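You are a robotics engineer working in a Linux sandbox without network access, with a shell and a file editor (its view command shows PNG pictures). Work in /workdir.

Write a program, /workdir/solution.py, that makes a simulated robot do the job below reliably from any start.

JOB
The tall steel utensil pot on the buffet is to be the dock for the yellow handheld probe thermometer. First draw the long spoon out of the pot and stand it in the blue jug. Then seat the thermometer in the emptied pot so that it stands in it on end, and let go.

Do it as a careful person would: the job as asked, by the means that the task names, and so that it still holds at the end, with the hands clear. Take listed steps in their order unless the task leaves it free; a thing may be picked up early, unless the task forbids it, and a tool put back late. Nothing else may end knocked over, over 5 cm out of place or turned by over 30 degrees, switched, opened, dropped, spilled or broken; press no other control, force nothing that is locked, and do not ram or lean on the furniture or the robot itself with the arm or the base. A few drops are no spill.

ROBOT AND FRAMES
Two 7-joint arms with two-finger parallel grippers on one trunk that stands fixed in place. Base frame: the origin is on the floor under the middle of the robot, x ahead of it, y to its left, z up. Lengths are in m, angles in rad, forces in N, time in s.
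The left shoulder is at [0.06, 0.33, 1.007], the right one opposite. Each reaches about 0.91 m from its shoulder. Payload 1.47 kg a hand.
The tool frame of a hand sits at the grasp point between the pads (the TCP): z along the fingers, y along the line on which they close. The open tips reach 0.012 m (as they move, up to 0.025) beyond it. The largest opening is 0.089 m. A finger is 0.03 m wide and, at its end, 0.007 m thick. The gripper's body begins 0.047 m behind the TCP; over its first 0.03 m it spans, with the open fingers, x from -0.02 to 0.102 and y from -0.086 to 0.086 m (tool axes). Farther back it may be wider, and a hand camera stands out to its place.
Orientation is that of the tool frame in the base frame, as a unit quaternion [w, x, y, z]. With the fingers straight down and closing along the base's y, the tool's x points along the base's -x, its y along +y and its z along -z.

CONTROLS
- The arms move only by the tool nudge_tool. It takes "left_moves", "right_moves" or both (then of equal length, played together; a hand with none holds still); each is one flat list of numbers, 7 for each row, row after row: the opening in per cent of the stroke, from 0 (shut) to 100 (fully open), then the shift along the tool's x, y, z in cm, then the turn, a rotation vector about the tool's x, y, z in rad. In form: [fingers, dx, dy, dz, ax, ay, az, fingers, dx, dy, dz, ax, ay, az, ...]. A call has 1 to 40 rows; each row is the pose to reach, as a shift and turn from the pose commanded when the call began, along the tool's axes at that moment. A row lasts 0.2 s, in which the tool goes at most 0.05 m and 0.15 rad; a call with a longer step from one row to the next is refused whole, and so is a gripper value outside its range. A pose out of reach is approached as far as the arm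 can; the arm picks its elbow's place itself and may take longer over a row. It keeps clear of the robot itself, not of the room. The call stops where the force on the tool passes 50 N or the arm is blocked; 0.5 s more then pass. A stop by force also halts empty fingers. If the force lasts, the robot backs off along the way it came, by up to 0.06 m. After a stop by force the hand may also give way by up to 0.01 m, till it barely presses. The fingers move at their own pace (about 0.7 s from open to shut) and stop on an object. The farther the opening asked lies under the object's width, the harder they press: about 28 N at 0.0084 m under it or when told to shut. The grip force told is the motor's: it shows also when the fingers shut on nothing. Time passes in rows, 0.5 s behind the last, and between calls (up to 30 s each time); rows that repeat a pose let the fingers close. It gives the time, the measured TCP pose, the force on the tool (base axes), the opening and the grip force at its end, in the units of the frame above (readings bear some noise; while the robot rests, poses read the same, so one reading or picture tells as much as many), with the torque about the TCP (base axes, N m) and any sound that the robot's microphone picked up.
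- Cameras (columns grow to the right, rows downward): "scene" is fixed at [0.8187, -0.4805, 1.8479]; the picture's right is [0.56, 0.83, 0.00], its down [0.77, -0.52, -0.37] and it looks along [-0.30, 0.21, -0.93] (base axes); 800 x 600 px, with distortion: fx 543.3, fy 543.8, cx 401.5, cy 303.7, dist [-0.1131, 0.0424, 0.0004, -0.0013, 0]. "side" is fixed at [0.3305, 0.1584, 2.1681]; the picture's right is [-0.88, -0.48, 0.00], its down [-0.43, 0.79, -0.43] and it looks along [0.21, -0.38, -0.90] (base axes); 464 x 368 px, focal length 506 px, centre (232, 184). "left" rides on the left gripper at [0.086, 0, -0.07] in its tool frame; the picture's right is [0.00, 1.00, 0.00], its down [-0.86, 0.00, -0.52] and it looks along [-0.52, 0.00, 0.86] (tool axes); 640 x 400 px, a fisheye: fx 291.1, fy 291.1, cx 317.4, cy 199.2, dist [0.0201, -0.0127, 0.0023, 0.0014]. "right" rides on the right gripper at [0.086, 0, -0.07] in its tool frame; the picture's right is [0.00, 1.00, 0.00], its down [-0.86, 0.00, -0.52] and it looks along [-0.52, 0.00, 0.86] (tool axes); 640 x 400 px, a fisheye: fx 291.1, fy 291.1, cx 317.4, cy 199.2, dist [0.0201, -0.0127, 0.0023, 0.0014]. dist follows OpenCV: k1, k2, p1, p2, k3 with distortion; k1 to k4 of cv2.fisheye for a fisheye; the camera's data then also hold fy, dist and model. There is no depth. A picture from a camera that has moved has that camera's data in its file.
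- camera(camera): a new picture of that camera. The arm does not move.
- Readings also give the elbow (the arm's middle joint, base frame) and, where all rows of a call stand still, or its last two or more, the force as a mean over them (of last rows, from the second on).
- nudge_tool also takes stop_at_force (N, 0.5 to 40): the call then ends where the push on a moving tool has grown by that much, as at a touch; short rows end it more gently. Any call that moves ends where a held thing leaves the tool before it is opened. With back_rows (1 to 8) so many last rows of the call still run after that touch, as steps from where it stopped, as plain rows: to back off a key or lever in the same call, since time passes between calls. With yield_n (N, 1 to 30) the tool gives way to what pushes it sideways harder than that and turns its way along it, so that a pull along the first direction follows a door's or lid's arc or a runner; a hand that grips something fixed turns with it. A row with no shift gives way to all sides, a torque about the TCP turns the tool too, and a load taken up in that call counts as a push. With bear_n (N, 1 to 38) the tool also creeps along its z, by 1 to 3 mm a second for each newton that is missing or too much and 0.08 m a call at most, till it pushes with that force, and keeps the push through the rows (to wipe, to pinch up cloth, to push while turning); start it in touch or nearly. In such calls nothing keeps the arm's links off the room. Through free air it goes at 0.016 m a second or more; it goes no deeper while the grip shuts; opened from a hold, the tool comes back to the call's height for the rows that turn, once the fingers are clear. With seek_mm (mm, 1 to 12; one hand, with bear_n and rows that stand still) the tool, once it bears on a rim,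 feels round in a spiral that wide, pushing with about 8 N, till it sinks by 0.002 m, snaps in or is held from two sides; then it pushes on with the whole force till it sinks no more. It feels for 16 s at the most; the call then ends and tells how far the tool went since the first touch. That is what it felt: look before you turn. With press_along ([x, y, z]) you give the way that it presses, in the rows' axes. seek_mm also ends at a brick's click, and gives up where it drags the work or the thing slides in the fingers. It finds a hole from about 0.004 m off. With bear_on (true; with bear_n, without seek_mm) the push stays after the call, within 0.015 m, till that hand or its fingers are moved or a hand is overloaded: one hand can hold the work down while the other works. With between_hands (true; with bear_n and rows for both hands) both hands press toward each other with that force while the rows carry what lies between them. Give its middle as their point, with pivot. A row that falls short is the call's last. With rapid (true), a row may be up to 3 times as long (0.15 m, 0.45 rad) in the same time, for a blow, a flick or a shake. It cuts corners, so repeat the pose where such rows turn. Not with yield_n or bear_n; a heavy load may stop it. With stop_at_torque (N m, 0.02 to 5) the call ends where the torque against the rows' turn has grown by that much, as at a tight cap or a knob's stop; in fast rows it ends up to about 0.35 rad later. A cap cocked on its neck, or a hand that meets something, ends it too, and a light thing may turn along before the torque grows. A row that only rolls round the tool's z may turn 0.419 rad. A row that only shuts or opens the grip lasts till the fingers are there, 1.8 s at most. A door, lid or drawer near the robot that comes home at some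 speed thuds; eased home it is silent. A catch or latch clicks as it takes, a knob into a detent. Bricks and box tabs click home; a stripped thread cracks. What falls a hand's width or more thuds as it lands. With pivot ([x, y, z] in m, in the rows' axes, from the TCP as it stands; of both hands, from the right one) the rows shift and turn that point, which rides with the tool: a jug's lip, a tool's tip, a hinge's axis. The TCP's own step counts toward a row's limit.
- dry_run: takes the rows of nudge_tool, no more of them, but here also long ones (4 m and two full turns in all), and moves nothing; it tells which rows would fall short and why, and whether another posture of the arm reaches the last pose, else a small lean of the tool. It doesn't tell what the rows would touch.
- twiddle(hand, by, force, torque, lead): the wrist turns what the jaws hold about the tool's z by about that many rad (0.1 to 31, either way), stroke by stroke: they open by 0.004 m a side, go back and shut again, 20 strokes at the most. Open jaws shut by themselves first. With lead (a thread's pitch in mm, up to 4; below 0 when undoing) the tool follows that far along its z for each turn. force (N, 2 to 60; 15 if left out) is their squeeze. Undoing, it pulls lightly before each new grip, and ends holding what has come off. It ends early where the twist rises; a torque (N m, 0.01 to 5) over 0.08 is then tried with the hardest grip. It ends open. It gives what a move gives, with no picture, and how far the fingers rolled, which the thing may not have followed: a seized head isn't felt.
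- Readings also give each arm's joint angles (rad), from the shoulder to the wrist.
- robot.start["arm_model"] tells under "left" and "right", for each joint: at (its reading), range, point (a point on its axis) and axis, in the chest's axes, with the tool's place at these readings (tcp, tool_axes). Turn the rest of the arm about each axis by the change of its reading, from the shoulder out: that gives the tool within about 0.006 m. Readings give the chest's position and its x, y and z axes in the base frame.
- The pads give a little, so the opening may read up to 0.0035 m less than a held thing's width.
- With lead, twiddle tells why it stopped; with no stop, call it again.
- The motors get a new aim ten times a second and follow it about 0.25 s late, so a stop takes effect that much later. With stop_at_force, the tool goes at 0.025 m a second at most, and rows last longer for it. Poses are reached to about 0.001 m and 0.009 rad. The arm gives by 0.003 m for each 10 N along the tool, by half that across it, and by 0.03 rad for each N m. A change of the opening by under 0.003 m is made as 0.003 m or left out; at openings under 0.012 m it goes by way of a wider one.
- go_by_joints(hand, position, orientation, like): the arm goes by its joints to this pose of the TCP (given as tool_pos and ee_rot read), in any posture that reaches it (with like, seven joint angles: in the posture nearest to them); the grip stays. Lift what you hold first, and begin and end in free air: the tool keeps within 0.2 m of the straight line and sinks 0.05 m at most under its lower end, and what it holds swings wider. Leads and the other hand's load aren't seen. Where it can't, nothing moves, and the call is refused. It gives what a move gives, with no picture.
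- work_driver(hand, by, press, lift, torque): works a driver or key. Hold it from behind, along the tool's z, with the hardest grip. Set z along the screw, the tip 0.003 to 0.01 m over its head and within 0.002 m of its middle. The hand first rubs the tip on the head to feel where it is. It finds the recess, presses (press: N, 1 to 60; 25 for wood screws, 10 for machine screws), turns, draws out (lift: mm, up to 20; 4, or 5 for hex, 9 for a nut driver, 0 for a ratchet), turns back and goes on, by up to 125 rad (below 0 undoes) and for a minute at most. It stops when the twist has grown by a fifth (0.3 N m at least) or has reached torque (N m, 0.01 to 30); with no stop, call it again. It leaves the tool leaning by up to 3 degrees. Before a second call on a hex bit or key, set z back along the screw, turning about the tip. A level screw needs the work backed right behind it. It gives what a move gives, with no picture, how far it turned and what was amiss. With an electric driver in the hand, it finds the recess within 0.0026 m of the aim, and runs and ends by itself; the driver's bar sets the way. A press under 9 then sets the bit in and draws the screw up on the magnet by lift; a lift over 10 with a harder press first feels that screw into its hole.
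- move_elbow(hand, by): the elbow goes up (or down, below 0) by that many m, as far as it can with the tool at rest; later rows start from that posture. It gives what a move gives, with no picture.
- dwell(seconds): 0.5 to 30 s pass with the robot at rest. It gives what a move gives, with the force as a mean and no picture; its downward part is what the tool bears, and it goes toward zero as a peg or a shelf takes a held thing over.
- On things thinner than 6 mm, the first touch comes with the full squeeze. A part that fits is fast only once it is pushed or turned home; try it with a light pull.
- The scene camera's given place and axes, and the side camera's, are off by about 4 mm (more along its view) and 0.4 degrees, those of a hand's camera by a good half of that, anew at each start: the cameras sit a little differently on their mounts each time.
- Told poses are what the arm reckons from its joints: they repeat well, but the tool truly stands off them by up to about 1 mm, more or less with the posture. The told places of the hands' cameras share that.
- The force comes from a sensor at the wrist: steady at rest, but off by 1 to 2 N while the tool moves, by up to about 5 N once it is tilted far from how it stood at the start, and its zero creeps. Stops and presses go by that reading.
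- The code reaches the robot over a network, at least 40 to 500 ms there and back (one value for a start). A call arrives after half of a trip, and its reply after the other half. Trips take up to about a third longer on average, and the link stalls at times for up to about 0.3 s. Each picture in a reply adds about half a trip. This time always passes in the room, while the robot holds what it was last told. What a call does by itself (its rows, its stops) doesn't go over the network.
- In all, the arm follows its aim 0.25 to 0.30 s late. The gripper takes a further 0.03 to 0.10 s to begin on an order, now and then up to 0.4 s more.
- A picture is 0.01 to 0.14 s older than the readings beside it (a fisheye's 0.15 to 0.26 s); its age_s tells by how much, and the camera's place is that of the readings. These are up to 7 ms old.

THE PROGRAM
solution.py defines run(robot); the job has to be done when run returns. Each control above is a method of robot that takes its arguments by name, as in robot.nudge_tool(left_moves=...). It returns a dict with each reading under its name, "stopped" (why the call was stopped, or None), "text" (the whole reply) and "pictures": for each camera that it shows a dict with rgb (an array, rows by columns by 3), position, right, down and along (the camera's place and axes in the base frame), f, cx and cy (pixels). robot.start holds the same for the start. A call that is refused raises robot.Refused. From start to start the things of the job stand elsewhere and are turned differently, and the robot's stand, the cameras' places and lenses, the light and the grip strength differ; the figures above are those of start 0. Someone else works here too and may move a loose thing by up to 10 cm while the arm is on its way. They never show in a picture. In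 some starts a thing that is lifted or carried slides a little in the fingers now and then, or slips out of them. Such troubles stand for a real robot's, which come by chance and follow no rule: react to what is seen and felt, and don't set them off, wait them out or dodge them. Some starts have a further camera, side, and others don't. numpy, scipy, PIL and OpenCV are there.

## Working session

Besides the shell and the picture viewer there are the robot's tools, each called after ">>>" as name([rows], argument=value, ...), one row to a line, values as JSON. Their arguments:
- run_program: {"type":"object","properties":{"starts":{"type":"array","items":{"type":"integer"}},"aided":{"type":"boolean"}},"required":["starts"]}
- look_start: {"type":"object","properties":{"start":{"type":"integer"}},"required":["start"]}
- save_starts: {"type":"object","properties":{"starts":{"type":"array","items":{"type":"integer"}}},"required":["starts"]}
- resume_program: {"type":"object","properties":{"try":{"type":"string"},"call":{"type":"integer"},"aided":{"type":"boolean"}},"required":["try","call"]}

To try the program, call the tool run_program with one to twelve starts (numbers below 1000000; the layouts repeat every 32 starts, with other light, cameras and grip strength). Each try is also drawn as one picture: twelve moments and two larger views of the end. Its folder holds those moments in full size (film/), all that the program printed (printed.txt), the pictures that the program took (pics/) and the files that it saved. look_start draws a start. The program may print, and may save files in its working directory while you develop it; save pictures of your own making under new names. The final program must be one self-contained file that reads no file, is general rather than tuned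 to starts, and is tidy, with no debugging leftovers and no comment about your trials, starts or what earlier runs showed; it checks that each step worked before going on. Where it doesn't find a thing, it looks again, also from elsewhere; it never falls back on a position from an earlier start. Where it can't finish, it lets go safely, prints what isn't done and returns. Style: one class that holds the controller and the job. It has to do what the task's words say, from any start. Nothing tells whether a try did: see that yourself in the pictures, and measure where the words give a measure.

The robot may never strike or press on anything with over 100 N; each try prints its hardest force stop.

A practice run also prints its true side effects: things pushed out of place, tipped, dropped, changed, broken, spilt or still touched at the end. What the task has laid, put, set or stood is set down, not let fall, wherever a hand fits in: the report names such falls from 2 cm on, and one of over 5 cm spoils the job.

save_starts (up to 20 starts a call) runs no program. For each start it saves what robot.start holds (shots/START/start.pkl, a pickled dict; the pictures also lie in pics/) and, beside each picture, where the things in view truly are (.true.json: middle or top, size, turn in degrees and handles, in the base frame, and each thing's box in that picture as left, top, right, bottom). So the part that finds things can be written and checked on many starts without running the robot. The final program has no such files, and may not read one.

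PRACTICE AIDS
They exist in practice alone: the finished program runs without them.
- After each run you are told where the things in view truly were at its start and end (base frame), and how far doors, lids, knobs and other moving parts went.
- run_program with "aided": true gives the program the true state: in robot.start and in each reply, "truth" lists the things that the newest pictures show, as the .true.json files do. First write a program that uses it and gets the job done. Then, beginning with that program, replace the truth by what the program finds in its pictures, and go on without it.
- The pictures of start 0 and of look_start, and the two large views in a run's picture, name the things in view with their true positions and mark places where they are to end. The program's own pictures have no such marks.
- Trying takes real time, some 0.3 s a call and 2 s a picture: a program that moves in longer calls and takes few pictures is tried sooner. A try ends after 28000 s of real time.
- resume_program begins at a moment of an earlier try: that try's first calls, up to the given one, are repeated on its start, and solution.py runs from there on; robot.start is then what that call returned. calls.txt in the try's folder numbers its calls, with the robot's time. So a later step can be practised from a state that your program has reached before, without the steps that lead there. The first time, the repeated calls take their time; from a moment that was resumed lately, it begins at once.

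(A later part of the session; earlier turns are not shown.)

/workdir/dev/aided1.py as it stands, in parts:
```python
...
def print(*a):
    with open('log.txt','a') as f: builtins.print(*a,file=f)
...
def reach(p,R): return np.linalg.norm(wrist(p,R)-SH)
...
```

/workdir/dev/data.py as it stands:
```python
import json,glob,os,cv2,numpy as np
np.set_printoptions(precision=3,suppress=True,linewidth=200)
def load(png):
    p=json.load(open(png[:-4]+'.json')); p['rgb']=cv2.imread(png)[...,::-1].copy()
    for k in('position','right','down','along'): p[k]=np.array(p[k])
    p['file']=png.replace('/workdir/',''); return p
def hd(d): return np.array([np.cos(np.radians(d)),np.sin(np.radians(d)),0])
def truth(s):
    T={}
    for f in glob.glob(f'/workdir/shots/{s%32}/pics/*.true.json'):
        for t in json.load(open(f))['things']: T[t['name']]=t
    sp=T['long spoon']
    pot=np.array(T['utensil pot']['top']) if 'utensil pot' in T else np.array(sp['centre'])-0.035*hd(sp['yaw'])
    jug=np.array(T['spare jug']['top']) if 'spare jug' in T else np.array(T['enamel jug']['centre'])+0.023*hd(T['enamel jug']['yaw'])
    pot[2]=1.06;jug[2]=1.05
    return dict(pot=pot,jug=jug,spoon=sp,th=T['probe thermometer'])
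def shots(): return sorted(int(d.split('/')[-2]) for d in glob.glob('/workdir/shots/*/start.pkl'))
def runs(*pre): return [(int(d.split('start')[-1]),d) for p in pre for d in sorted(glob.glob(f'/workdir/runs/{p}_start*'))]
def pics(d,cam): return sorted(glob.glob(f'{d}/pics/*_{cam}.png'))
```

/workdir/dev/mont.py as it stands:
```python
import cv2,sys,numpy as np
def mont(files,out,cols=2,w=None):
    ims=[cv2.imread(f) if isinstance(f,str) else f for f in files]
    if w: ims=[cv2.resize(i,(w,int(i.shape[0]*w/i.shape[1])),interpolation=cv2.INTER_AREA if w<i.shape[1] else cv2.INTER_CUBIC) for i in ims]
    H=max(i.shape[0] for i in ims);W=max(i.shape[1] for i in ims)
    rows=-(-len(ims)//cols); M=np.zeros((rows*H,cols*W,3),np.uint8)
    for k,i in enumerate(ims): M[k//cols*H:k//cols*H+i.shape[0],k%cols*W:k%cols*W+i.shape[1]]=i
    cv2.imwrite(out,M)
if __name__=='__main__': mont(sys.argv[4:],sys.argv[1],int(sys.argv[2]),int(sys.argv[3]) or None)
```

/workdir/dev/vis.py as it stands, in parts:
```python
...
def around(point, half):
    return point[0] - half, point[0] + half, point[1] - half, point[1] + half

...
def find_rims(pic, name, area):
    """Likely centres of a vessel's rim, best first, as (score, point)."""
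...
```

View /workdir/dev/a.png

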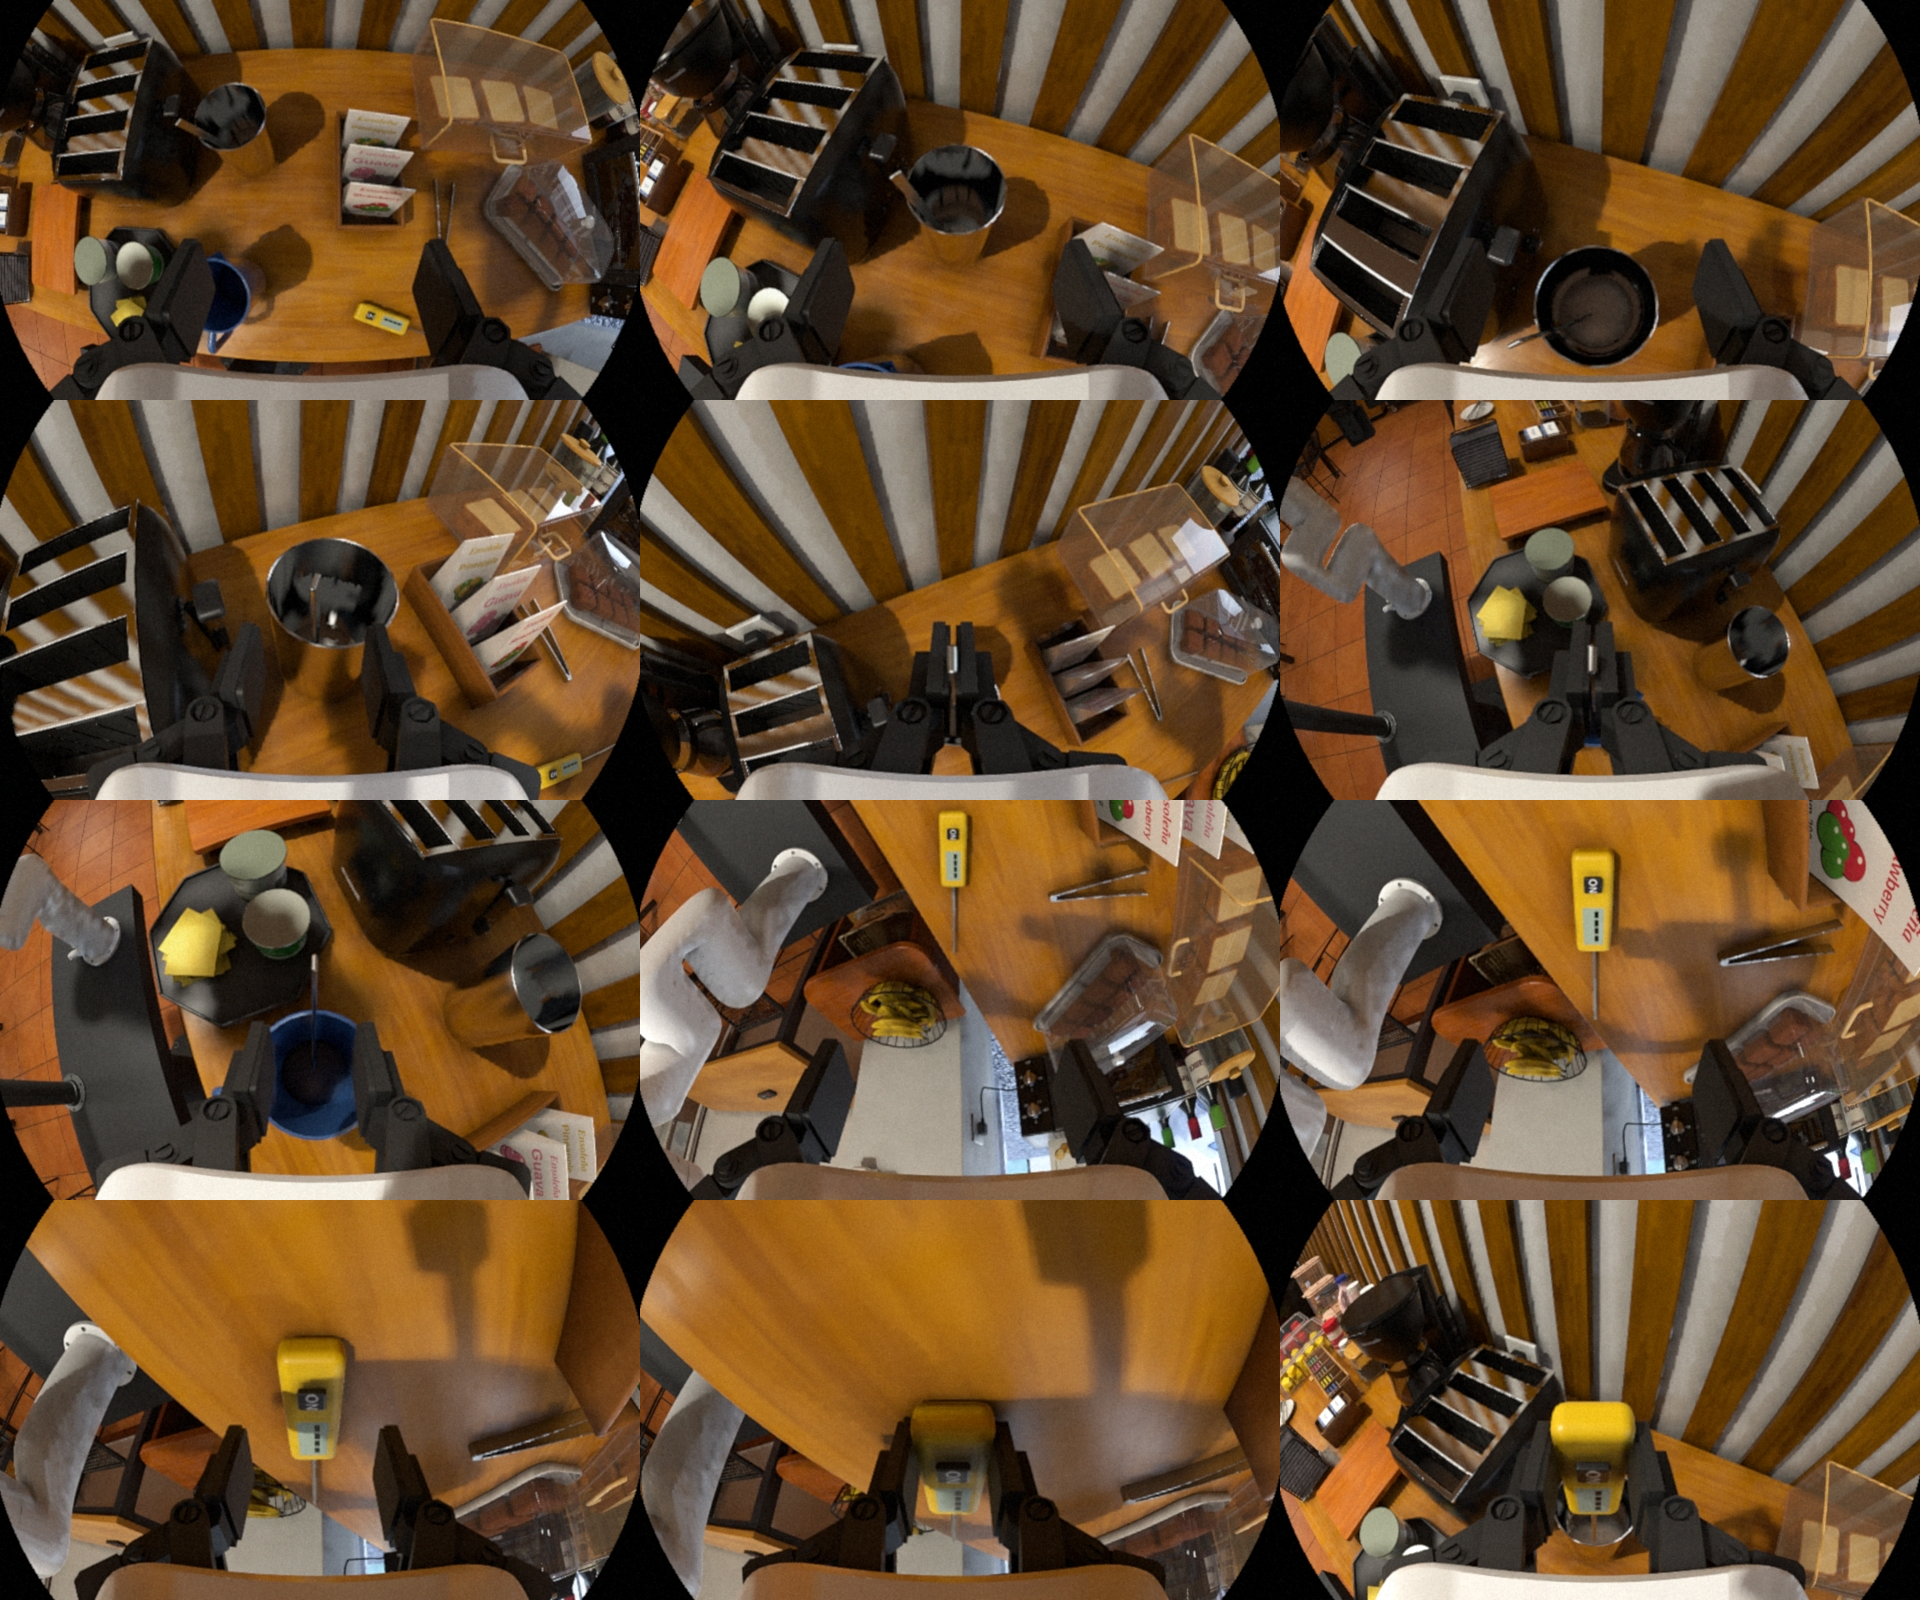

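View /workdir/start0/pics/000_scene.png

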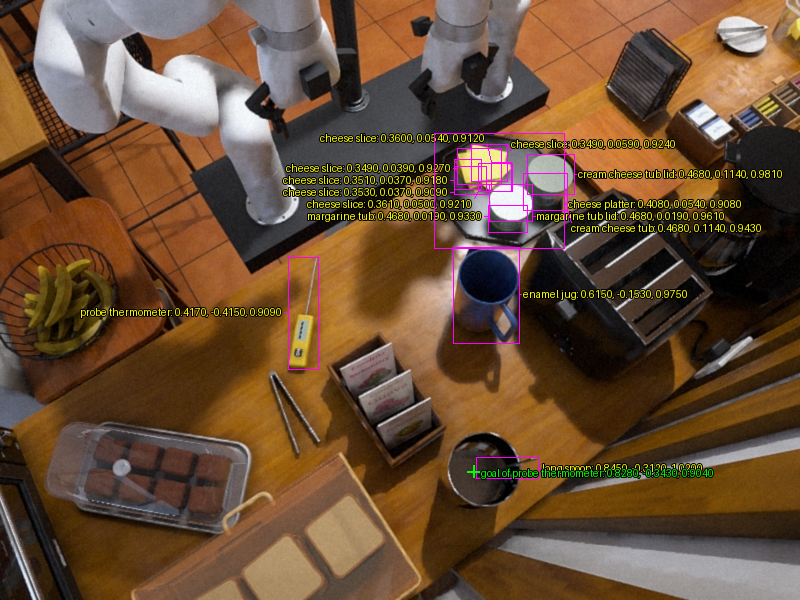

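```bash
cd /workdir/dev && python3 -c "
import pickle,numpy as np
from data import *
s=pickle.load(open('../shots/0/start.pkl','rb'))
m=s['arm_model']['right']; print(m if not isinstance(m,dict) else {k:v for k,v in m.items()})
print(s['pictures']['right'].keys(), s['pictures']['side'].keys())
SH=np.array([.06,-.33,1.007])
for k in shots():
    T=truth(k); f=lambda p:(round(float(np.hypot(*(np.array(p)-SH)[:2])),2),int(np.degrees(np.arctan2(p[1]-SH[1],p[0]-SH[0]))))
    th=T['th']; g=np.array(th['centre'])-0.08*hd(th['yaw']); j7=(f(g)[1]-th['yaw']-180+180)%360-180
    print(k,'pot',f(T['pot']),'spoonyaw',T['spoon']['yaw'],'jug',f(T['jug']),'grip',f(g),'yaw',th['yaw'],'j7',round(j7))
"; grep -n "grip\|swing" ../runs/005_start13/log.txt | cut -c1-200; cat ../runs/005_start8/printed.txt | tail -5; ls ../runs/005_start8
```

```text
{'at': [1.22033, -0.80163, -0.39602, 1.83626, -0.31713, 2.04622, -2.35323], 'range': [[-3.05433, 3.05433], [-2.02458, 2.05949], [-3.05433, 3.05433], [-0.05236, 3.15905], [-3.05433, 3.05433], [-1.65806, 3.10669], [-3.05433, 3.05433]], 'point': [[0.06, -0.33, 0.0], [0.06, -0.33, 0.0], [-0.0123, -0.5277, 0.2038], [0.0183, -0.503, 0.2386], [0.2264, -0.3279, 0.4607], [0.2264, -0.3279, 0.4607], [0.28, -0.274, 0.3637]], 'axis': [[0.0, 0.0, 1.0], [-0.9392, 0.3433, 0.0], [-0.2467, -0.6748, 0.6955], [-0.7744, 0.5687, 0.2772], [0.6269, 0.6308, 0.4573], [-0.7092, 0.705, -0.0001], [-0.0002, -0.0004, -1.0]], 'slides': [False, False, False, False, False, False, False], 'tcp': [0.2799, -0.2741, 0.2139], 'tool_axes': [[-1.0, -0.0001, 0.0002], [-0.0001, 1.0, -0.0004], [-0.0002, -0.0004, -1.0]]}
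dict_keys(['position', 'right', 'down', 'along', 'f', 'cx', 'cy', 'fy', 'dist', 'model', 'age_s', 'rgb']) dict_keys(['position', 'right', 'down', 'along', 'f', 'cx', 'cy', 'age_s', 'rgb'])
0 pot (0.77, 0) spoonyaw 61.0 jug (0.56, 18) grip (0.44, -18) yaw 140.0 j7 22
1 pot (0.76, 4) spoonyaw 115.0 jug (0.54, 34) grip (0.31, -24) yaw 97.0 j7 59
2 pot (0.66, 17) spoonyaw 139.0 jug (0.44, 28) grip (0.33, -3) yaw -113.0 j7 -70
3 pot (0.61, 17) spoonyaw -134.0 jug (0.43, 38) grip (0.31, 10) yaw -40.0 j7 -130
4 pot (0.79, 14) spoonyaw 16.0 jug (0.51, 25) grip (0.29, -11) yaw -92.0 j7 -99
5 pot (0.75, 3) spoonyaw -143.0 jug (0.51, 25) grip (0.33, -47) yaw 91.0 j7 42
6 pot (0.78, -1) spoonyaw 117.0 jug (0.34, -2) grip (0.3, -28) yaw -84.0 j7 -124
7 pot (0.73, 13) spoonyaw 99.0 jug (0.53, 15) grip (0.32, -9) yaw 10.0 j7 161
8 pot (0.65, 15) spoonyaw 136.0 jug (0.46, 28) grip (0.38, -16) yaw 161.0 j7 3
10 pot (0.68, 19) spoonyaw -174.0 jug (0.41, 17) grip (0.41, -10) yaw -173.0 j7 -17
11 pot (0.65, 20) spoonyaw -151.0 jug (0.52, 29) grip (0.24, -23) yaw 55.0 j7 102
12 pot (0.73, 11) spoonyaw 30.0 jug (0.52, 25) grip (0.36, -11) yaw 64.0 j7 105
13 pot (0.71, 0) spoonyaw 20.0 jug (0.38, 19) grip (0.22, -2) yaw -22.0 j7 -160
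14 pot (0.6, 16) spoonyaw -138.0 jug (0.4, 16) grip (0.29, -7) yaw -93.0 j7 -94
15 pot (0.76, 6) spoonyaw 21.0 jug (0.43, 21) grip (0.31, -20) yaw 102.0 j7 58
16 pot (0.76, 5) spoonyaw -71.0 jug (0.42, 27) grip (0.23, -14) yaw -12.0 j7 178
17 pot (0.78, 0) spoonyaw 84.0 jug (0.41, 10) grip (0.33, -21) yaw -90.0 j7 -111
18 pot (0.74, 5) spoonyaw 110.0 jug (0.54, 18) grip (0.35, -31) yaw 82.0 j7 67
19 pot (0.64, 22) spoonyaw -145.0 jug (0.36, 35) grip (0.28, -26) yaw 103.0 j7 51
3:swing None 7.6 [0.5, -0.2504, 1.3001] q [0.25, -0.468, 0.003, 1.822, -0.176, 1.11, 0.276] F [0.1, 0.1, -0.2] [-0.07, -0.01, -0.04] gap 0.0889 0.1 elb 1.2918
19:grip None 25.7 [0.8111, -0.3179, 1.114] q [-0.07, 0.464, 0.049, 1.339, 0.435, 0.621, -0.642] F [0.1, 0.5, -0.3] [-0.07, -0.02, -0.06] gap 0.0027 21.4 elb 1.2451
35:grip None 46.1 [0.4344, -0.1658, 1.1145] q [-0.094, -0.564, 0.129, 2.349, 0.876, 1.161, -1.477] F [0.1, 0.3, 0.1] [-0.04, 0.02, -0.03] gap 0.0361 0.1 elb 1.2831
40:swing None 51.3 [0.2655, -0.3356, 1.2099] q [0.405, -1.019, -0.051, 2.149, -0.284, 1.744, -2.471] F [0.4, 0.4, -0.2] [-0.08, 0.05, -0.04] gap 0.0885 0.2 elb 1.2049
48:grip None 60.8 [0.2652, -0.3352, 0.9302] q [0.36, -1.515, -0.176, 3.108, -0.415, 1.293, -2.375] F [0.2, 0.2, 0.2] [-0.07, 0.04, -0.04] gap 0.0319 24.5 elb 1.075
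64:grip None 85.5 [0.7915, -0.3287, 1.1047] q [0.103, 0.339, -0.065, 1.67, 0.935, 0.145, -0.974] F [0.6, 0.4, -0.2] [-0.11, 0.02, -0.09] gap 0.0581 0.1 elb 1.266
calls.txt
film
film.png
log.txt
pics
printed.txt
solution.py
```

```bash
cd /workdir/dev && cat > t_in.py <<'E'
from data import *; import vis as V
from mont import mont
ims=[]
for s,d in runs('005'):
    fs=pics(d,'right'); T=truth(s)
    if len(fs)<22 : continue
    o=[]
    for k,name in((10,'jug'),(11,'jug'),(-4,'pot'),(-3,'pot'),(-2,'pot'),(-1,'pot')):
        p=load(fs[k]); c=V.find_rims(p,name,V.around(T[name],0.12))
        o.append([(round(a,2),int(1000*np.linalg.norm(b-T[name]))) for a,b in c[:1]])
        if s in(2,6,11,13): ims.append(p['rgb'][80:400,160:480,::-1])
    print(s,o)
mont(ims,'a.png',6)
E
python3 t_in.py
```

```text
1 [[], [], [], [(0.14, 75)], [(0.5, 4)], [(0.23, 6)]]
10 [[], [], [(0.4, 6)], [(0.34, 76)], [(0.35, 3)], [(0.58, 3)]]
11 [[], [], [(0.41, 5)], [(0.25, 111)], [(0.45, 2)], [(0.61, 2)]]
12 [[], [], [(0.48, 3)], [(0.25, 33)], [(0.47, 3)], [(0.63, 2)]]
13 [[], [], [(0.46, 2)], [(0.24, 35)], [(0.42, 1)], [(0.6, 3)]]
14 [[], [], [(0.41, 4)], [(0.32, 34)], [(0.44, 1)], [(0.56, 3)]]
15 [[], [], [(0.49, 4)], [(0.26, 102)], [(0.54, 3)], [(0.68, 0)]]
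2 [[], [], [(0.45, 1)], [(0.32, 39)], [(0.48, 2)], [(0.62, 3)]]
5 [[], [], [(0.44, 1)], [(0.25, 100)], [(0.44, 1)], [(0.64, 0)]]
6 [[], [], [(0.5, 1)], [(0.22, 91)], [(0.47, 0)], [(0.63, 1)]]
```

View /workdir/dev/a.png

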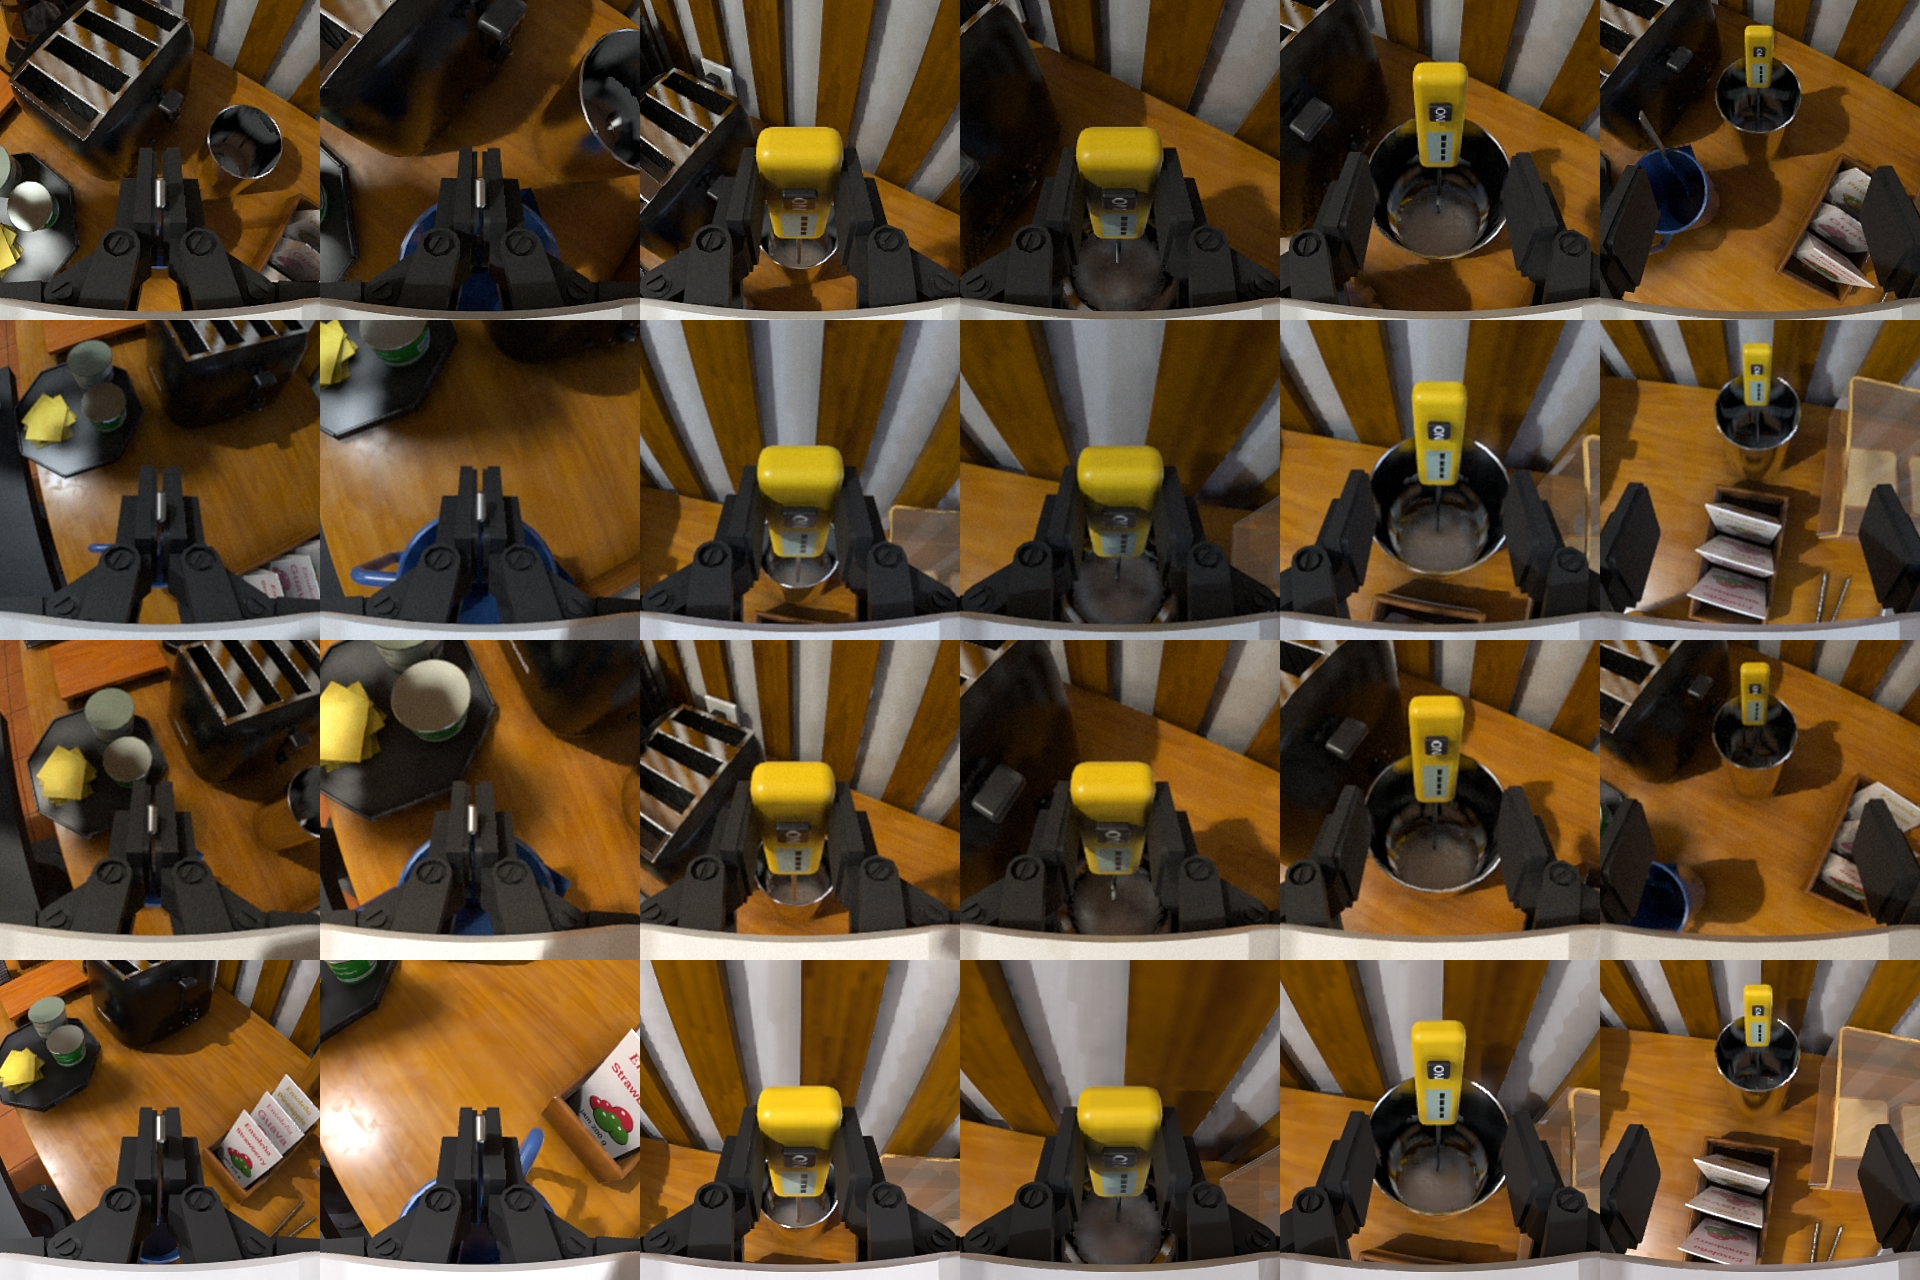

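```bash
cd /workdir/dev && cat > main.py <<'E'
"""Stand the long spoon in the blue jug, then dock the probe thermometer in the utensil pot.

The right arm does the work and the left one is moved aside. Lengths are in m and angles in rad,
in the base frame. A pose is a pair of the TCP and the tool's axes (the columns of a matrix).
"""
import cv2
import numpy as np
from scipy.spatial import cKDTree
from scipy.spatial.transform import Rotation

DEG = np.pi / 180
UP = np.array([0.0, 0.0, 1.0])

# The buffet and the sizes of the things on it.
TOP = 0.900
BUFFET = (0.15, 1.00, -0.85, 0.35)
VESSEL_FLOOR = TOP + 0.004
RIM_Z = {"pot": TOP + 0.160, "jug": TOP + 0.150}
RIM_RADIUS = {"pot": 0.0500, "jug": 0.0475}
SPOON_LENGTH = 0.235
THERMOMETER_LENGTH = 0.220
BODY_LENGTH, BODY_WIDTH, BODY_DEPTH = 0.108, 0.032, 0.018
CLEAR_Z = TOP + 0.265  # Above everything, a standing spoon included.

# The right arm. The hand's bulk is a set of balls in the tool frame: x, y, z and radius.
SHOULDER = np.array([0.06, -0.33, 1.007])
FLANGE, WRIST_OFFSET, WRIST_REACH = 0.247, 0.076, 0.630
STROKE, FINGERTIP = 0.089, 0.024
HAND = np.array([[0, -0.05, -0.045, 0.025], [0, 0.05, -0.045, 0.025], [0, 0, -0.09, 0.054],
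                 [0, 0, -0.15, 0.045], [-0.045, 0, -0.1, 0.025], [0.06, 0, -0.09, 0.02],
                 [0.093, 0, -0.088, 0.02]])

# Bearings from the shoulder in which the hand's camera searches the buffet.
LOOKOUTS = np.array([10, -20, 35, -45]) * DEG
TRIES = 6


# Geometry

def unit(vector):
    return vector / np.linalg.norm(vector, axis=-1, keepdims=True)


def wrap(angle):
    return (angle + np.pi) % (2 * np.pi) - np.pi


def heading(angle):
    """The level unit vector with this bearing."""
    return np.stack([np.cos(angle), np.sin(angle), np.zeros_like(angle)], -1)


def bearing(vector):
    return np.arctan2(vector[1], vector[0])


def apart(a, b):
    """The level distance between points."""
    return np.linalg.norm((a - b)[..., :2], axis=-1)


def at_height(point, z):
    return np.array([point[0], point[1], z])


def turn(rotation_vector):
    return Rotation.from_rotvec(rotation_vector).as_matrix()


def frame(azimuth, pitch):
    """Tool axes that close level, the fingers raised from straight down toward the azimuth."""
    x = heading(azimuth) * np.cos(pitch) + UP * np.sin(pitch)
    z = heading(azimuth) * np.sin(pitch) - UP * np.cos(pitch)
    return np.column_stack([x, np.cross(z, x), z])


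def overreach(point, axes):
    """How far a pose puts the wrist beyond the arm's reach."""
    fingers = axes[:, 2]
    flange = point - FLANGE * fingers - SHOULDER
    wrist = flange - WRIST_OFFSET * unit(flange - (flange @ fingers) * fingers)
    return max(0.0, np.linalg.norm(wrist) - WRIST_REACH)


def within_reach(point, axes):
    """The pose, drawn level toward the shoulder as far as the arm needs."""
    while overreach(point, axes) and apart(point, SHOULDER) > 0.25:
        point = point - 0.005 * heading(bearing(point - SHOULDER))
    return point, axes


def around(point, half):
    return point[0] - half, point[0] + half, point[1] - half, point[1] + half


def level(area, z, step):
    """A level grid of points: rows along the base's x, columns along its y."""
    x, y = np.mgrid[area[0]:area[1]:step, area[2]:area[3]:step]
    return np.stack([x, y, np.full_like(x, z)], -1)


def placed(points, origins, yaws):
    """Copies of a set of points, turned about the vertical and shifted to each origin."""
    yaws = np.asarray(yaws)[..., None]
    return (origins[..., None, :] + points[:, :1] * heading(yaws)
            + points[:, 1:2] * heading(yaws + np.pi / 2) + points[:, 2:] * UP)


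# Pictures

def project(pic, points):
    """Pixels of points; what the lens cannot see lands far outside the picture."""
    axes = np.array([pic["right"], pic["down"], pic["along"]], float)
    x, y, z = np.moveaxis((points - pic["position"]) @ axes.T, -1, 0)
    k = pic.get("dist", np.zeros(5))
    r = np.hypot(x, y) + 1e-12
    angle = np.arctan2(r, z)
    if pic.get("model") == "fisheye":
        gain = angle * np.polyval([k[3], k[2], k[1], k[0], 1], angle ** 2) / r
        u, v = x * gain, y * gain
    else:
        x, y = x / np.maximum(z, 1e-3), y / np.maximum(z, 1e-3)
        s = x * x + y * y
        gain = np.polyval([k[4], k[1], k[0], 1], s)
        u = x * gain + 2 * k[2] * x * y + k[3] * (s + 2 * x * x)
        v = y * gain + 2 * k[3] * x * y + k[2] * (s + 2 * y * y)
    pixels = np.stack([u * pic["f"] + pic["cx"], v * pic.get("fy", pic["f"]) + pic["cy"]], -1)
    return np.where(angle[..., None] < 60 * DEG, pixels, -1000.0)


def sample(pic, image, points):
    """Values of an image made from this picture, at a two-dimensional array of points."""
    pixels = project(pic, points).astype(np.float32)
    return cv2.remap(np.asarray(image, np.float32), pixels, None, cv2.INTER_LINEAR)


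def smooth(pic):
    return cv2.GaussianBlur(np.asarray(pic["rgb"], np.float32) / 255, (0, 0), 0.75)


def morph(mask, operation, size):
    kernel = cv2.getStructuringElement(cv2.MORPH_ELLIPSE, (size, size))
    return cv2.morphologyEx(mask.astype(np.uint8), operation, kernel)


def shows(pic, colour, points):
    """Whether the picture shows the buffet's "wood", "yellow" or "blue" at each of the points."""
    h, s, v = cv2.split(cv2.cvtColor(smooth(pic), cv2.COLOR_RGB2HSV))
    if colour == "blue":
        return sample(pic, (h > 195) & (h < 250) & (s > 0.3) & (v > 0.05), points) > 0.5
    warm = (h > 26) & (h < 40) & (s > 0.6) & (v > 0.3)
    h = h - (np.median(h[warm]) if warm.any() else 32)  # The wood's hue gives the colour cast.
    low, high = (-5.5, 8) if colour == "wood" else (8, 35)
    return sample(pic, (h > low) & (h < high) & (s > 0.42) & (v > 0.1), points) > 0.5


def rod_evidence(pic, starts, ends, half_width):
    """How much each segment stands out from what lies on both its sides, from 0 to 1."""
    tone = np.sqrt(smooth(pic))
    tone += 0.5 * (tone - tone.mean(-1, keepdims=True))
    points = np.linspace(starts, ends, 40, axis=1)
    sight = points - pic["position"]
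    pixel = np.linalg.norm(sight, axis=-1, keepdims=True) / pic["f"]
    across = unit(np.cross((ends - starts)[:, None], sight)) * (half_width + 2 * pixel)
    left, middle, right = (sample(pic, tone, points + k * across) for k in (-1, 0, 1))
    ridge = np.linalg.norm(2 * middle - left - right, axis=-1) - np.linalg.norm(left - right, axis=-1)
    ridge = np.maximum(ridge, 0)
    return (ridge / (ridge + 0.14)).mean(1)


# Finding the things

def find_rims(pic, vessel, area):
    """Likely centres of a vessel's rim as (score from 0 to 1, point), the best first."""
    step, radius = 0.002, RIM_RADIUS[vessel]
    grid = level(area, RIM_Z[vessel], step)
    plan = sample(pic, smooth(pic), grid)
    seen = morph(sample(pic, np.ones(pic["rgb"].shape[:2]), grid) > 0.99, cv2.MORPH_ERODE, 5)
    gx, gy = (cv2.Sobel(np.sqrt(plan), -1, k, 1 - k) / 8 for k in (0, 1))
    xx, yy, xy = (gx * gx).sum(-1), (gy * gy).sum(-1), (gx * gy).sum(-1)
    weight = seen / (xx + yy + 0.015 ** 2)
    dx, dy = np.mgrid[-30:31, -30:31] * step
    r, angle = np.hypot(dx, dy), np.arctan2(dy, dx)
    ring = np.exp(-0.5 * ((r - radius) / step) ** 2)
    ring /= ring.sum()
    lining = (r > radius - 0.014) & (r < radius - 0.002)
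    lining = lining / lining.sum()

    def mean(field, kernel):
        return cv2.filter2D(field.astype(np.float32), -1, kernel, borderType=cv2.BORDER_CONSTANT)

    score = (mean((xx - yy) * weight, ring * np.cos(2 * angle))
             + mean(2 * xy * weight, ring * np.sin(2 * angle)))
    blue = mean(shows(pic, "blue", grid), lining)
    if vessel == "jug":
        score *= np.clip(blue / 0.5, 0, 1)
    else:
        dark = mean(plan.max(-1) < 0.45, lining)
        score *= np.clip((0.65 - blue) / 0.25, 0, 1) * np.clip(dark / 0.4, 0, 1)
    found = []
    for i, j in np.argwhere((score == cv2.dilate(score, np.ones((31, 31)))) & (score > 0.2)):
        peak = np.s_[max(i - 2, 0):i + 3, max(j - 2, 0):j + 3]
        share = np.maximum(score[peak] - 0.85 * score[i, j], 0)
        found.append((score[i, j], np.tensordot(share / share.sum(), grid[peak], 2)))
    return sorted(found, key=lambda rim: -rim[0])


def stances(vessel, centre):
    """The ways in which a long thing may lean in a vessel: its feet and its axes."""
    feet = level(around(np.zeros(2), 0.0401), 0, 0.008).reshape(-1, 3)
    feet = feet[(np.linalg.norm(feet, axis=1) < 0.041) & (abs(feet[:, 1]) < 0.025)]
    angles = np.arange(0, 360, 2) * DEG
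    rests = placed(np.array([[RIM_RADIUS[vessel] - 0.0075, 0, 0]]), centre, angles)
    feet = placed(feet, at_height(centre, VESSEL_FLOOR), angles)
    return feet.reshape(-1, 3), unit(rests - feet).reshape(-1, 3)


def find_standing_spoon(pics, vessel, centre):
    """The foot and axis of the spoon in a vessel, or None."""
    feet, axes = stances(vessel, centre)
    starts, ends = feet + 0.06 * axes, feet + (SPOON_LENGTH - 0.003) * axes
    score = np.mean([rod_evidence(pic, starts, ends, 0.002) for pic in pics], 0)
    best = score.argmax()
    return (feet[best], axes[best]) if score[best] > 0.3 else None


def thermometer_stands(pics, centre):
    """Whether all pictures show the thermometer's yellow end at one place above the pot's rim."""
    feet, axes = stances("pot", centre)
    end = np.linspace(feet + (THERMOMETER_LENGTH - 0.01) * axes, feet + THERMOMETER_LENGTH * axes, 4)
    return np.all([shows(pic, "yellow", end) for pic in pics], (0, 1)).any()


def find_lying_thermometer(pic, area):
    """The thermometer's lie (the point under its body's middle, its probe's bearing), or None."""
    step = 0.001
    grid = level(area, TOP + 0.011, step)
    yellow = morph(morph(shows(pic, "yellow", grid), cv2.MORPH_OPEN, 3), cv2.MORPH_CLOSE, 13)
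    best, lie = 0.2, None
    for contour in cv2.findContours(yellow, cv2.RETR_EXTERNAL, cv2.CHAIN_APPROX_SIMPLE)[0]:
        (x, y), (length, width), yaw = cv2.minAreaRect(np.float32(contour[:, 0, ::-1] * step))
        if length < width:
            length, width, yaw = width, length, yaw + 90
        if not (abs(length - BODY_LENGTH) < 0.02 and 0.013 < width < 0.052):
            continue
        middle = grid[0, 0] + [x, y, 0]
        for way in (yaw * DEG, yaw * DEG + np.pi):
            fan = heading(way + np.linspace(-5, 5, 31) * DEG)
            probe = max(rod_evidence(pic, root + 0.065 * fan, root + 0.155 * fan, 0.002).max()
                        for root in middle + np.outer([-0.004, 0, 0.004], heading(way + np.pi / 2)))
            if probe > best:
                best, lie = probe, (at_height(middle, TOP), way)
    return lie


def still_lies(pic, lie):
    """Whether the yellow of the thermometer's body fills its expected outline and keeps to it."""
    local = level(around(np.zeros(2), 0.08), 0.014, 0.002).reshape(-1, 3)
    yellow = shows(pic, "yellow", placed(local, *lie)[None])[0]
    outside = np.maximum(abs(local[:, 0]) - BODY_LENGTH / 2, abs(local[:, 1]) - BODY_WIDTH / 2)
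    inside = yellow[outside < 0]
    return inside.mean() > 0.15 and yellow[(outside > 0.008) & (outside < 0.025)].sum() < 0.2 * inside.sum()


def map_clutter(pics, lie, known):
    """Search trees over where tall things stand, and over where there is no bare top."""
    grid = level(BUFFET, TOP, 0.004)
    along = np.clip((grid - lie[0]) @ heading(lie[1]), -0.045, THERMOMETER_LENGTH - BODY_LENGTH / 2)
    off_axis = apart(grid, lie[0] + along[..., None] * heading(lie[1]))
    own = off_axis < np.where(along < 0.065, 0.03, 0.008)

    def views(colour, height):
        return np.sum([shows(pic, colour, grid + height * UP) for pic in pics], 0)

    patches = cv2.connectedComponents(np.uint8(own | (views("wood", 0) > 0)), connectivity=4)[1]
    bare = patches == patches[own][0]
    hull = cv2.convexHull(cv2.findNonZero(morph(bare, cv2.MORPH_OPEN, 5)))
    on_top = np.maximum.accumulate(cv2.fillConvexPoly(np.zeros(bare.shape, np.uint8), hull, 1)) > 0
    tall = morph(on_top & ~bare & (views("wood", 0.04) == 0), cv2.MORPH_OPEN, 3) > 0
    for height in (0.06, 0.09, 0.12):
        tall |= on_top & (views("blue", height) >= len(pics) - 1)
    return cKDTree(np.vstack([grid[tall], known])[:, :2]), cKDTree(grid[~bare][:, :2])


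# Grips on the lying thermometer, as poses in the frame of its lie (x toward the probe)

def lying_grip(from_end, height, azimuth, pitch):
    axes = frame(azimuth, pitch)
    return np.array([from_end - BODY_LENGTH / 2, 0, height]) - FINGERTIP * axes[:, 2], axes


END_GRIP = lying_grip(0.033, 0.0075, np.pi, -20 * DEG)
EDGEWISE_GRIP = lying_grip(0.060, 0.016, np.pi, -20 * DEG)  # Keeps the pads off the button.
SHIFTING_GRIPS = [lying_grip(0.064, 0.008, azimuth, pitch * DEG)
                  for pitch in (0, -20, 20) for azimuth in (np.pi, 0.0)]


def grip_pose(grip, lie, above=0.0):
    spin = turn(lie[1] * UP)
    return lie[0] + spin @ grip[0] + above * UP, spin @ grip[1]


def hand_room(grip, middles, yaws, tall):
    """The level room that a grip leaves to tall things and to the arm's limits, for each lie."""
    point, axes = grip
    balls = placed(point + HAND[:, :3] @ axes.T, middles, yaws)
    flange = apart(placed(np.array([point - FLANGE * axes[:, 2]]), middles, yaws), SHOULDER)
    rooms = [tall.query(balls[..., :2])[0] - HAND[:, 3], flange - 0.15, 0.62 - flange]
    return np.concatenate(rooms, -1).min(-1)


def roomier_lie(grip, lie, tall, covered):
    """A nearby lie to which this grip can shift the thermometer, with room for the grip at its end."""
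    dx, dy, turns = np.mgrid[-0.14:0.141:0.02, -0.14:0.141:0.02, -1.5:1.51:0.25].reshape(3, -1)
    shifts = np.column_stack([dx, dy, 0 * dx])
    middles = np.linspace(lie[0] + shifts / 5, lie[0] + shifts, 5)
    yaws = np.linspace(lie[1] + turns / 5, lie[1] + turns, 5)
    spine = np.linspace([-0.045, 0, 0], [THERMOMETER_LENGTH - BODY_LENGTH / 2, 0, 0], 11)
    girth = np.where(spine[:, 0] < 0.06, 0.02, 0.004)
    swept = placed(spine, middles, yaws)[..., :2]
    rooms = [hand_room(END_GRIP, middles[-1], yaws[-1], tall) - 0.025,
             hand_room(grip, middles, yaws, tall).min(0),
             (tall.query(swept)[0] - girth).min((0, 2)),
             (covered.query(swept[-1])[0] - girth).min(1)]
    lacking = np.maximum(0.012 - np.array(rooms), 0).sum(0)
    best = np.argmin(20 * lacking + np.hypot(dx, dy) + 0.06 * abs(turns))
    return middles[-1, best], yaws[-1, best]


class Job:
    """The controller and the job. A step that goes wrong raises RuntimeError and is tried again."""

    def __init__(self, robot):
        self.robot = robot
        self.state = robot.start
        self.fixed_cameras = [name for name in ("scene", "side") if name in robot.start["pictures"]]
        self.opening = STROKE
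        self.load = None  # The held thing: its foot in the tool frame, the pitch at which it hangs plumb.
        self.source = None  # The pose in which the held thing was taken.
        self.vessels = {}
        self.spoon_top = None

    # The job

    def run(self):
        steps = [(self.clear_arms, "moving the arms into place"),
                 (self.move_spoon, "standing the spoon in the jug"),
                 (self.dock_thermometer, "seating the thermometer in the pot")]
        for number, (step, _) in enumerate(steps):
            trouble = self.persist(step)
            if trouble:
                print(f"Not done: {', '.join(what for _, what in steps[number:])} ({trouble}).")
                break
        self.persist(lambda: self.go_to_lookout(LOOKOUTS[0]))

    def persist(self, step):
        """Tries a step until it works. Returns what went wrong last if it never did."""
        for _ in range(TRIES):
            try:
                step()
                return None
            except (RuntimeError, self.robot.Refused) as error:
                trouble = str(error)
            try:
                self.recover()
            except (RuntimeError, self.robot.Refused) as error:
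                trouble = str(error)
        return trouble

    def recover(self):
        """Sets a held thing back where it was taken and brings the hand up into free air."""
        if self.load:
            point, axes = self.source
            self.rise()
            self.carry(point, bearing(axes[:, 1]) + np.pi / 2, np.arcsin(axes[2, 0]))
            self.move(*within_reach(point + 0.18 * UP, axes))
            self.touch_down(point - 0.02 * UP, axes)
            self.release()
        self.set_opening(max(self.opening, 0.04))
        self.rise()

    def clear_arms(self):
        point, axes = self.pose("left")
        self.follow([(np.array([0.30, max(point[1], 0.22), 1.30]), axes)], hand="left")
        self.move(at_height(SHOULDER + [0.28, 0.03, 0], 1.28), self.pose()[1])

    def move_spoon(self):
        spoon = find_standing_spoon(self.inspect("pot"), "pot", self.vessels["pot"])
        if spoon:
            self.draw_spoon(*spoon)
            self.stand_in("jug", rest=0.034, lean=11 * DEG)
        spoon = find_standing_spoon(self.inspect("jug"), "jug", self.vessels["jug"])
        if not spoon:
            raise RuntimeError("the spoon is not to be seen in the jug")
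        self.spoon_top = spoon[0] + SPOON_LENGTH * spoon[1]

    def dock_thermometer(self):
        survey = self.survey_thermometer()
        if survey:
            lie, tall, covered = survey
            if hand_room(END_GRIP, *lie, tall) < 0.008:
                lie = self.shift_thermometer(lie, tall, covered)
            flat = self.take_thermometer(lie)
            self.stand_in("pot", rest=0.031 if flat else 0.024, lean=9 * DEG)
        if not thermometer_stands(self.inspect("pot"), self.vessels["pot"]):
            raise RuntimeError("the thermometer is not to be seen in the pot")

    # Handling

    def draw_spoon(self, foot, axis):
        """Takes the spoon by the top of its flat handle and lifts it out of the pot."""
        pot = self.vessels["pot"]
        handle = foot + (SPOON_LENGTH - 0.032) * axis
        straight = bearing(pot - SHOULDER)
        options = []
        for azimuth in straight + np.arange(-15, 36, 5) * DEG:
            for pitch in np.arange(40, 71, 5) * DEG:
                z = frame(azimuth, pitch)[:, 2]
                y = unit(np.cross(z, axis))
                pose = handle - 0.008 * z, np.column_stack([np.cross(y, z), y, z])
                askew = abs(wrap(2 * (azimuth - bearing(handle - pot)))) / 2
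                cost = (askew + 0.4 * abs(azimuth - straight) + abs(np.arccos(-z @ axis) - 60 * DEG)
                        + 3 * max(0, pitch - 60 * DEG) + 100 * overreach(*pose))
                options.append((cost, azimuth, pose))
        _, azimuth, (point, axes) = min(options, key=lambda option: option[0])

        near = point - 0.08 * axes[:, 2]
        self.swing(*within_reach(at_height(near, CLEAR_Z + 0.04), axes))
        self.move(near, axes)
        rims = find_rims(self.look(), "pot", around(pot, 0.08))
        if not rims or apart(rims[0][1], pot) > 0.01:
            raise RuntimeError("the pot is no longer where it was seen")
        self.set_opening(0.045)
        self.close_in(point, axes)
        self.grasp(foot, axis, thinnest=0.0012, thickest=0.013)
        self.move(point + 0.015 * UP, axes, step=0.008)
        self.move(*self.holding(pot + 0.025 * UP - 0.01 * heading(azimuth), azimuth), step=0.02)

    def take_thermometer(self, lie):
        """Takes the thermometer so that its probe can hang down. Tells whether it lay flat."""
        lie = self.straddle(END_GRIP, lie)
        self.set_opening(BODY_WIDTH - 0.004)
        flat = self.state["right_grasp_force"] > 8
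        if not flat:
            self.set_opening(0.05)
            self.close_in(*grip_pose(EDGEWISE_GRIP, lie))
        tip = lie[0] + (THERMOMETER_LENGTH - BODY_LENGTH / 2) * heading(lie[1])
        across, height = (BODY_WIDTH, BODY_DEPTH) if flat else (BODY_DEPTH, BODY_WIDTH)
        self.grasp(tip + height / 2 * UP, -heading(lie[1]), across - 0.005, across + 0.005)
        point, axes = self.pose()
        self.move(point + 0.02 * UP, axes, step=0.008)
        self.rise()
        return flat

    def shift_thermometer(self, lie, tall, covered):
        """Lays the thermometer down again where the hand has room at its end."""
        grip = max(SHIFTING_GRIPS, key=lambda grip: min(hand_room(grip, *lie, tall), 0.03))
        lie = self.straddle(grip, lie)
        goal = roomier_lie(grip, lie, tall, covered)
        self.grasp(lie[0], UP, BODY_DEPTH - 0.005, BODY_WIDTH + 0.005)
        self.follow([grip_pose(grip, lie, 0.03), grip_pose(grip, goal, 0.03),
                     grip_pose(grip, goal, 0.015)], step=0.01)
        self.touch_down(*grip_pose(grip, goal, -0.005))
        self.release()
        return goal

    def straddle(self, grip, lie):
        """Lowers the open fingers around the thermometer, watching it on the way. Returns its lie."""
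        point, axes = grip_pose(grip, lie)
        self.rise()
        self.swing(*within_reach(at_height(point, CLEAR_Z + 0.07), axes))
        self.opening = 0.056
        self.move(point + 0.16 * UP, axes)
        seen = find_lying_thermometer(self.look(), around(lie[0], 0.1))
        if not seen or apart(seen[0], lie[0]) > 0.02 or abs(wrap(seen[1] - lie[1])) > 12 * DEG:
            raise RuntimeError("the thermometer is no longer where it was seen")
        self.close_in(*grip_pose(grip, seen, 0.04))
        if not still_lies(self.look(), seen):
            raise RuntimeError("the thermometer is no longer where it was seen")
        self.close_in(*grip_pose(grip, seen))
        return seen

    def stand_in(self, vessel, rest, lean):
        """Sets the held thing's foot on a vessel's floor and lets go just short of the far rim.

        It then leans by `lean` and passes the rim's level `rest` beyond the middle.
        """
        lean = np.clip(self.load[1] - 64 * DEG, lean, 22 * DEG)  # Keeps the wrist above the buffet's things.
        for _ in range(TRIES):
            centre, azimuth = self.locate(vessel)
            ahead = heading(azimuth)
            foot = at_height(centre, VESSEL_FLOOR) + (rest - (centre[2] - VESSEL_FLOOR) * np.tan(lean)) * ahead
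            over = self.holding(centre + 0.035 * UP, azimuth)
            self.follow([within_reach(*self.holding(at_height(centre - 0.06 * ahead, CLEAR_Z), azimuth)), over],
                        step=0.025)
            entry = [self.holding(centre - 0.03 * UP, azimuth), self.holding(foot + 0.03 * UP, azimuth, lean)]
            if not self.follow(entry, step=0.01, guard=4) and self.over_inside(vessel):
                self.touch_down(*self.holding(foot - 0.025 * UP, azimuth, lean))
                self.release()
                return
            self.move(*over, step=0.02)
        raise RuntimeError(f"the way into the {vessel} was not found")

    def holding(self, foot, azimuth, lean=0.0):
        """The pose that puts the held thing's foot here, with its top leaning toward the azimuth."""
        axes = frame(azimuth, self.load[1] - lean)
        return foot - axes @ self.load[0], axes

    def grasp(self, foot, axis, thinnest, thickest):
        """Shuts the fingers on a thing and notes how it sits in them."""
        opening = self.opening
        self.set_opening(0.0)
        if not thinnest < self.state["right_finger_gap"] < thickest:
            self.set_opening(max(opening, 0.045))
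            raise RuntimeError("the fingers missed their grip")
        point, axes = self.source = self.pose()
        self.load = axes.T @ (foot - point), np.arctan2(axes[:, 0] @ axis, -axes[:, 2] @ axis)

    def release(self):
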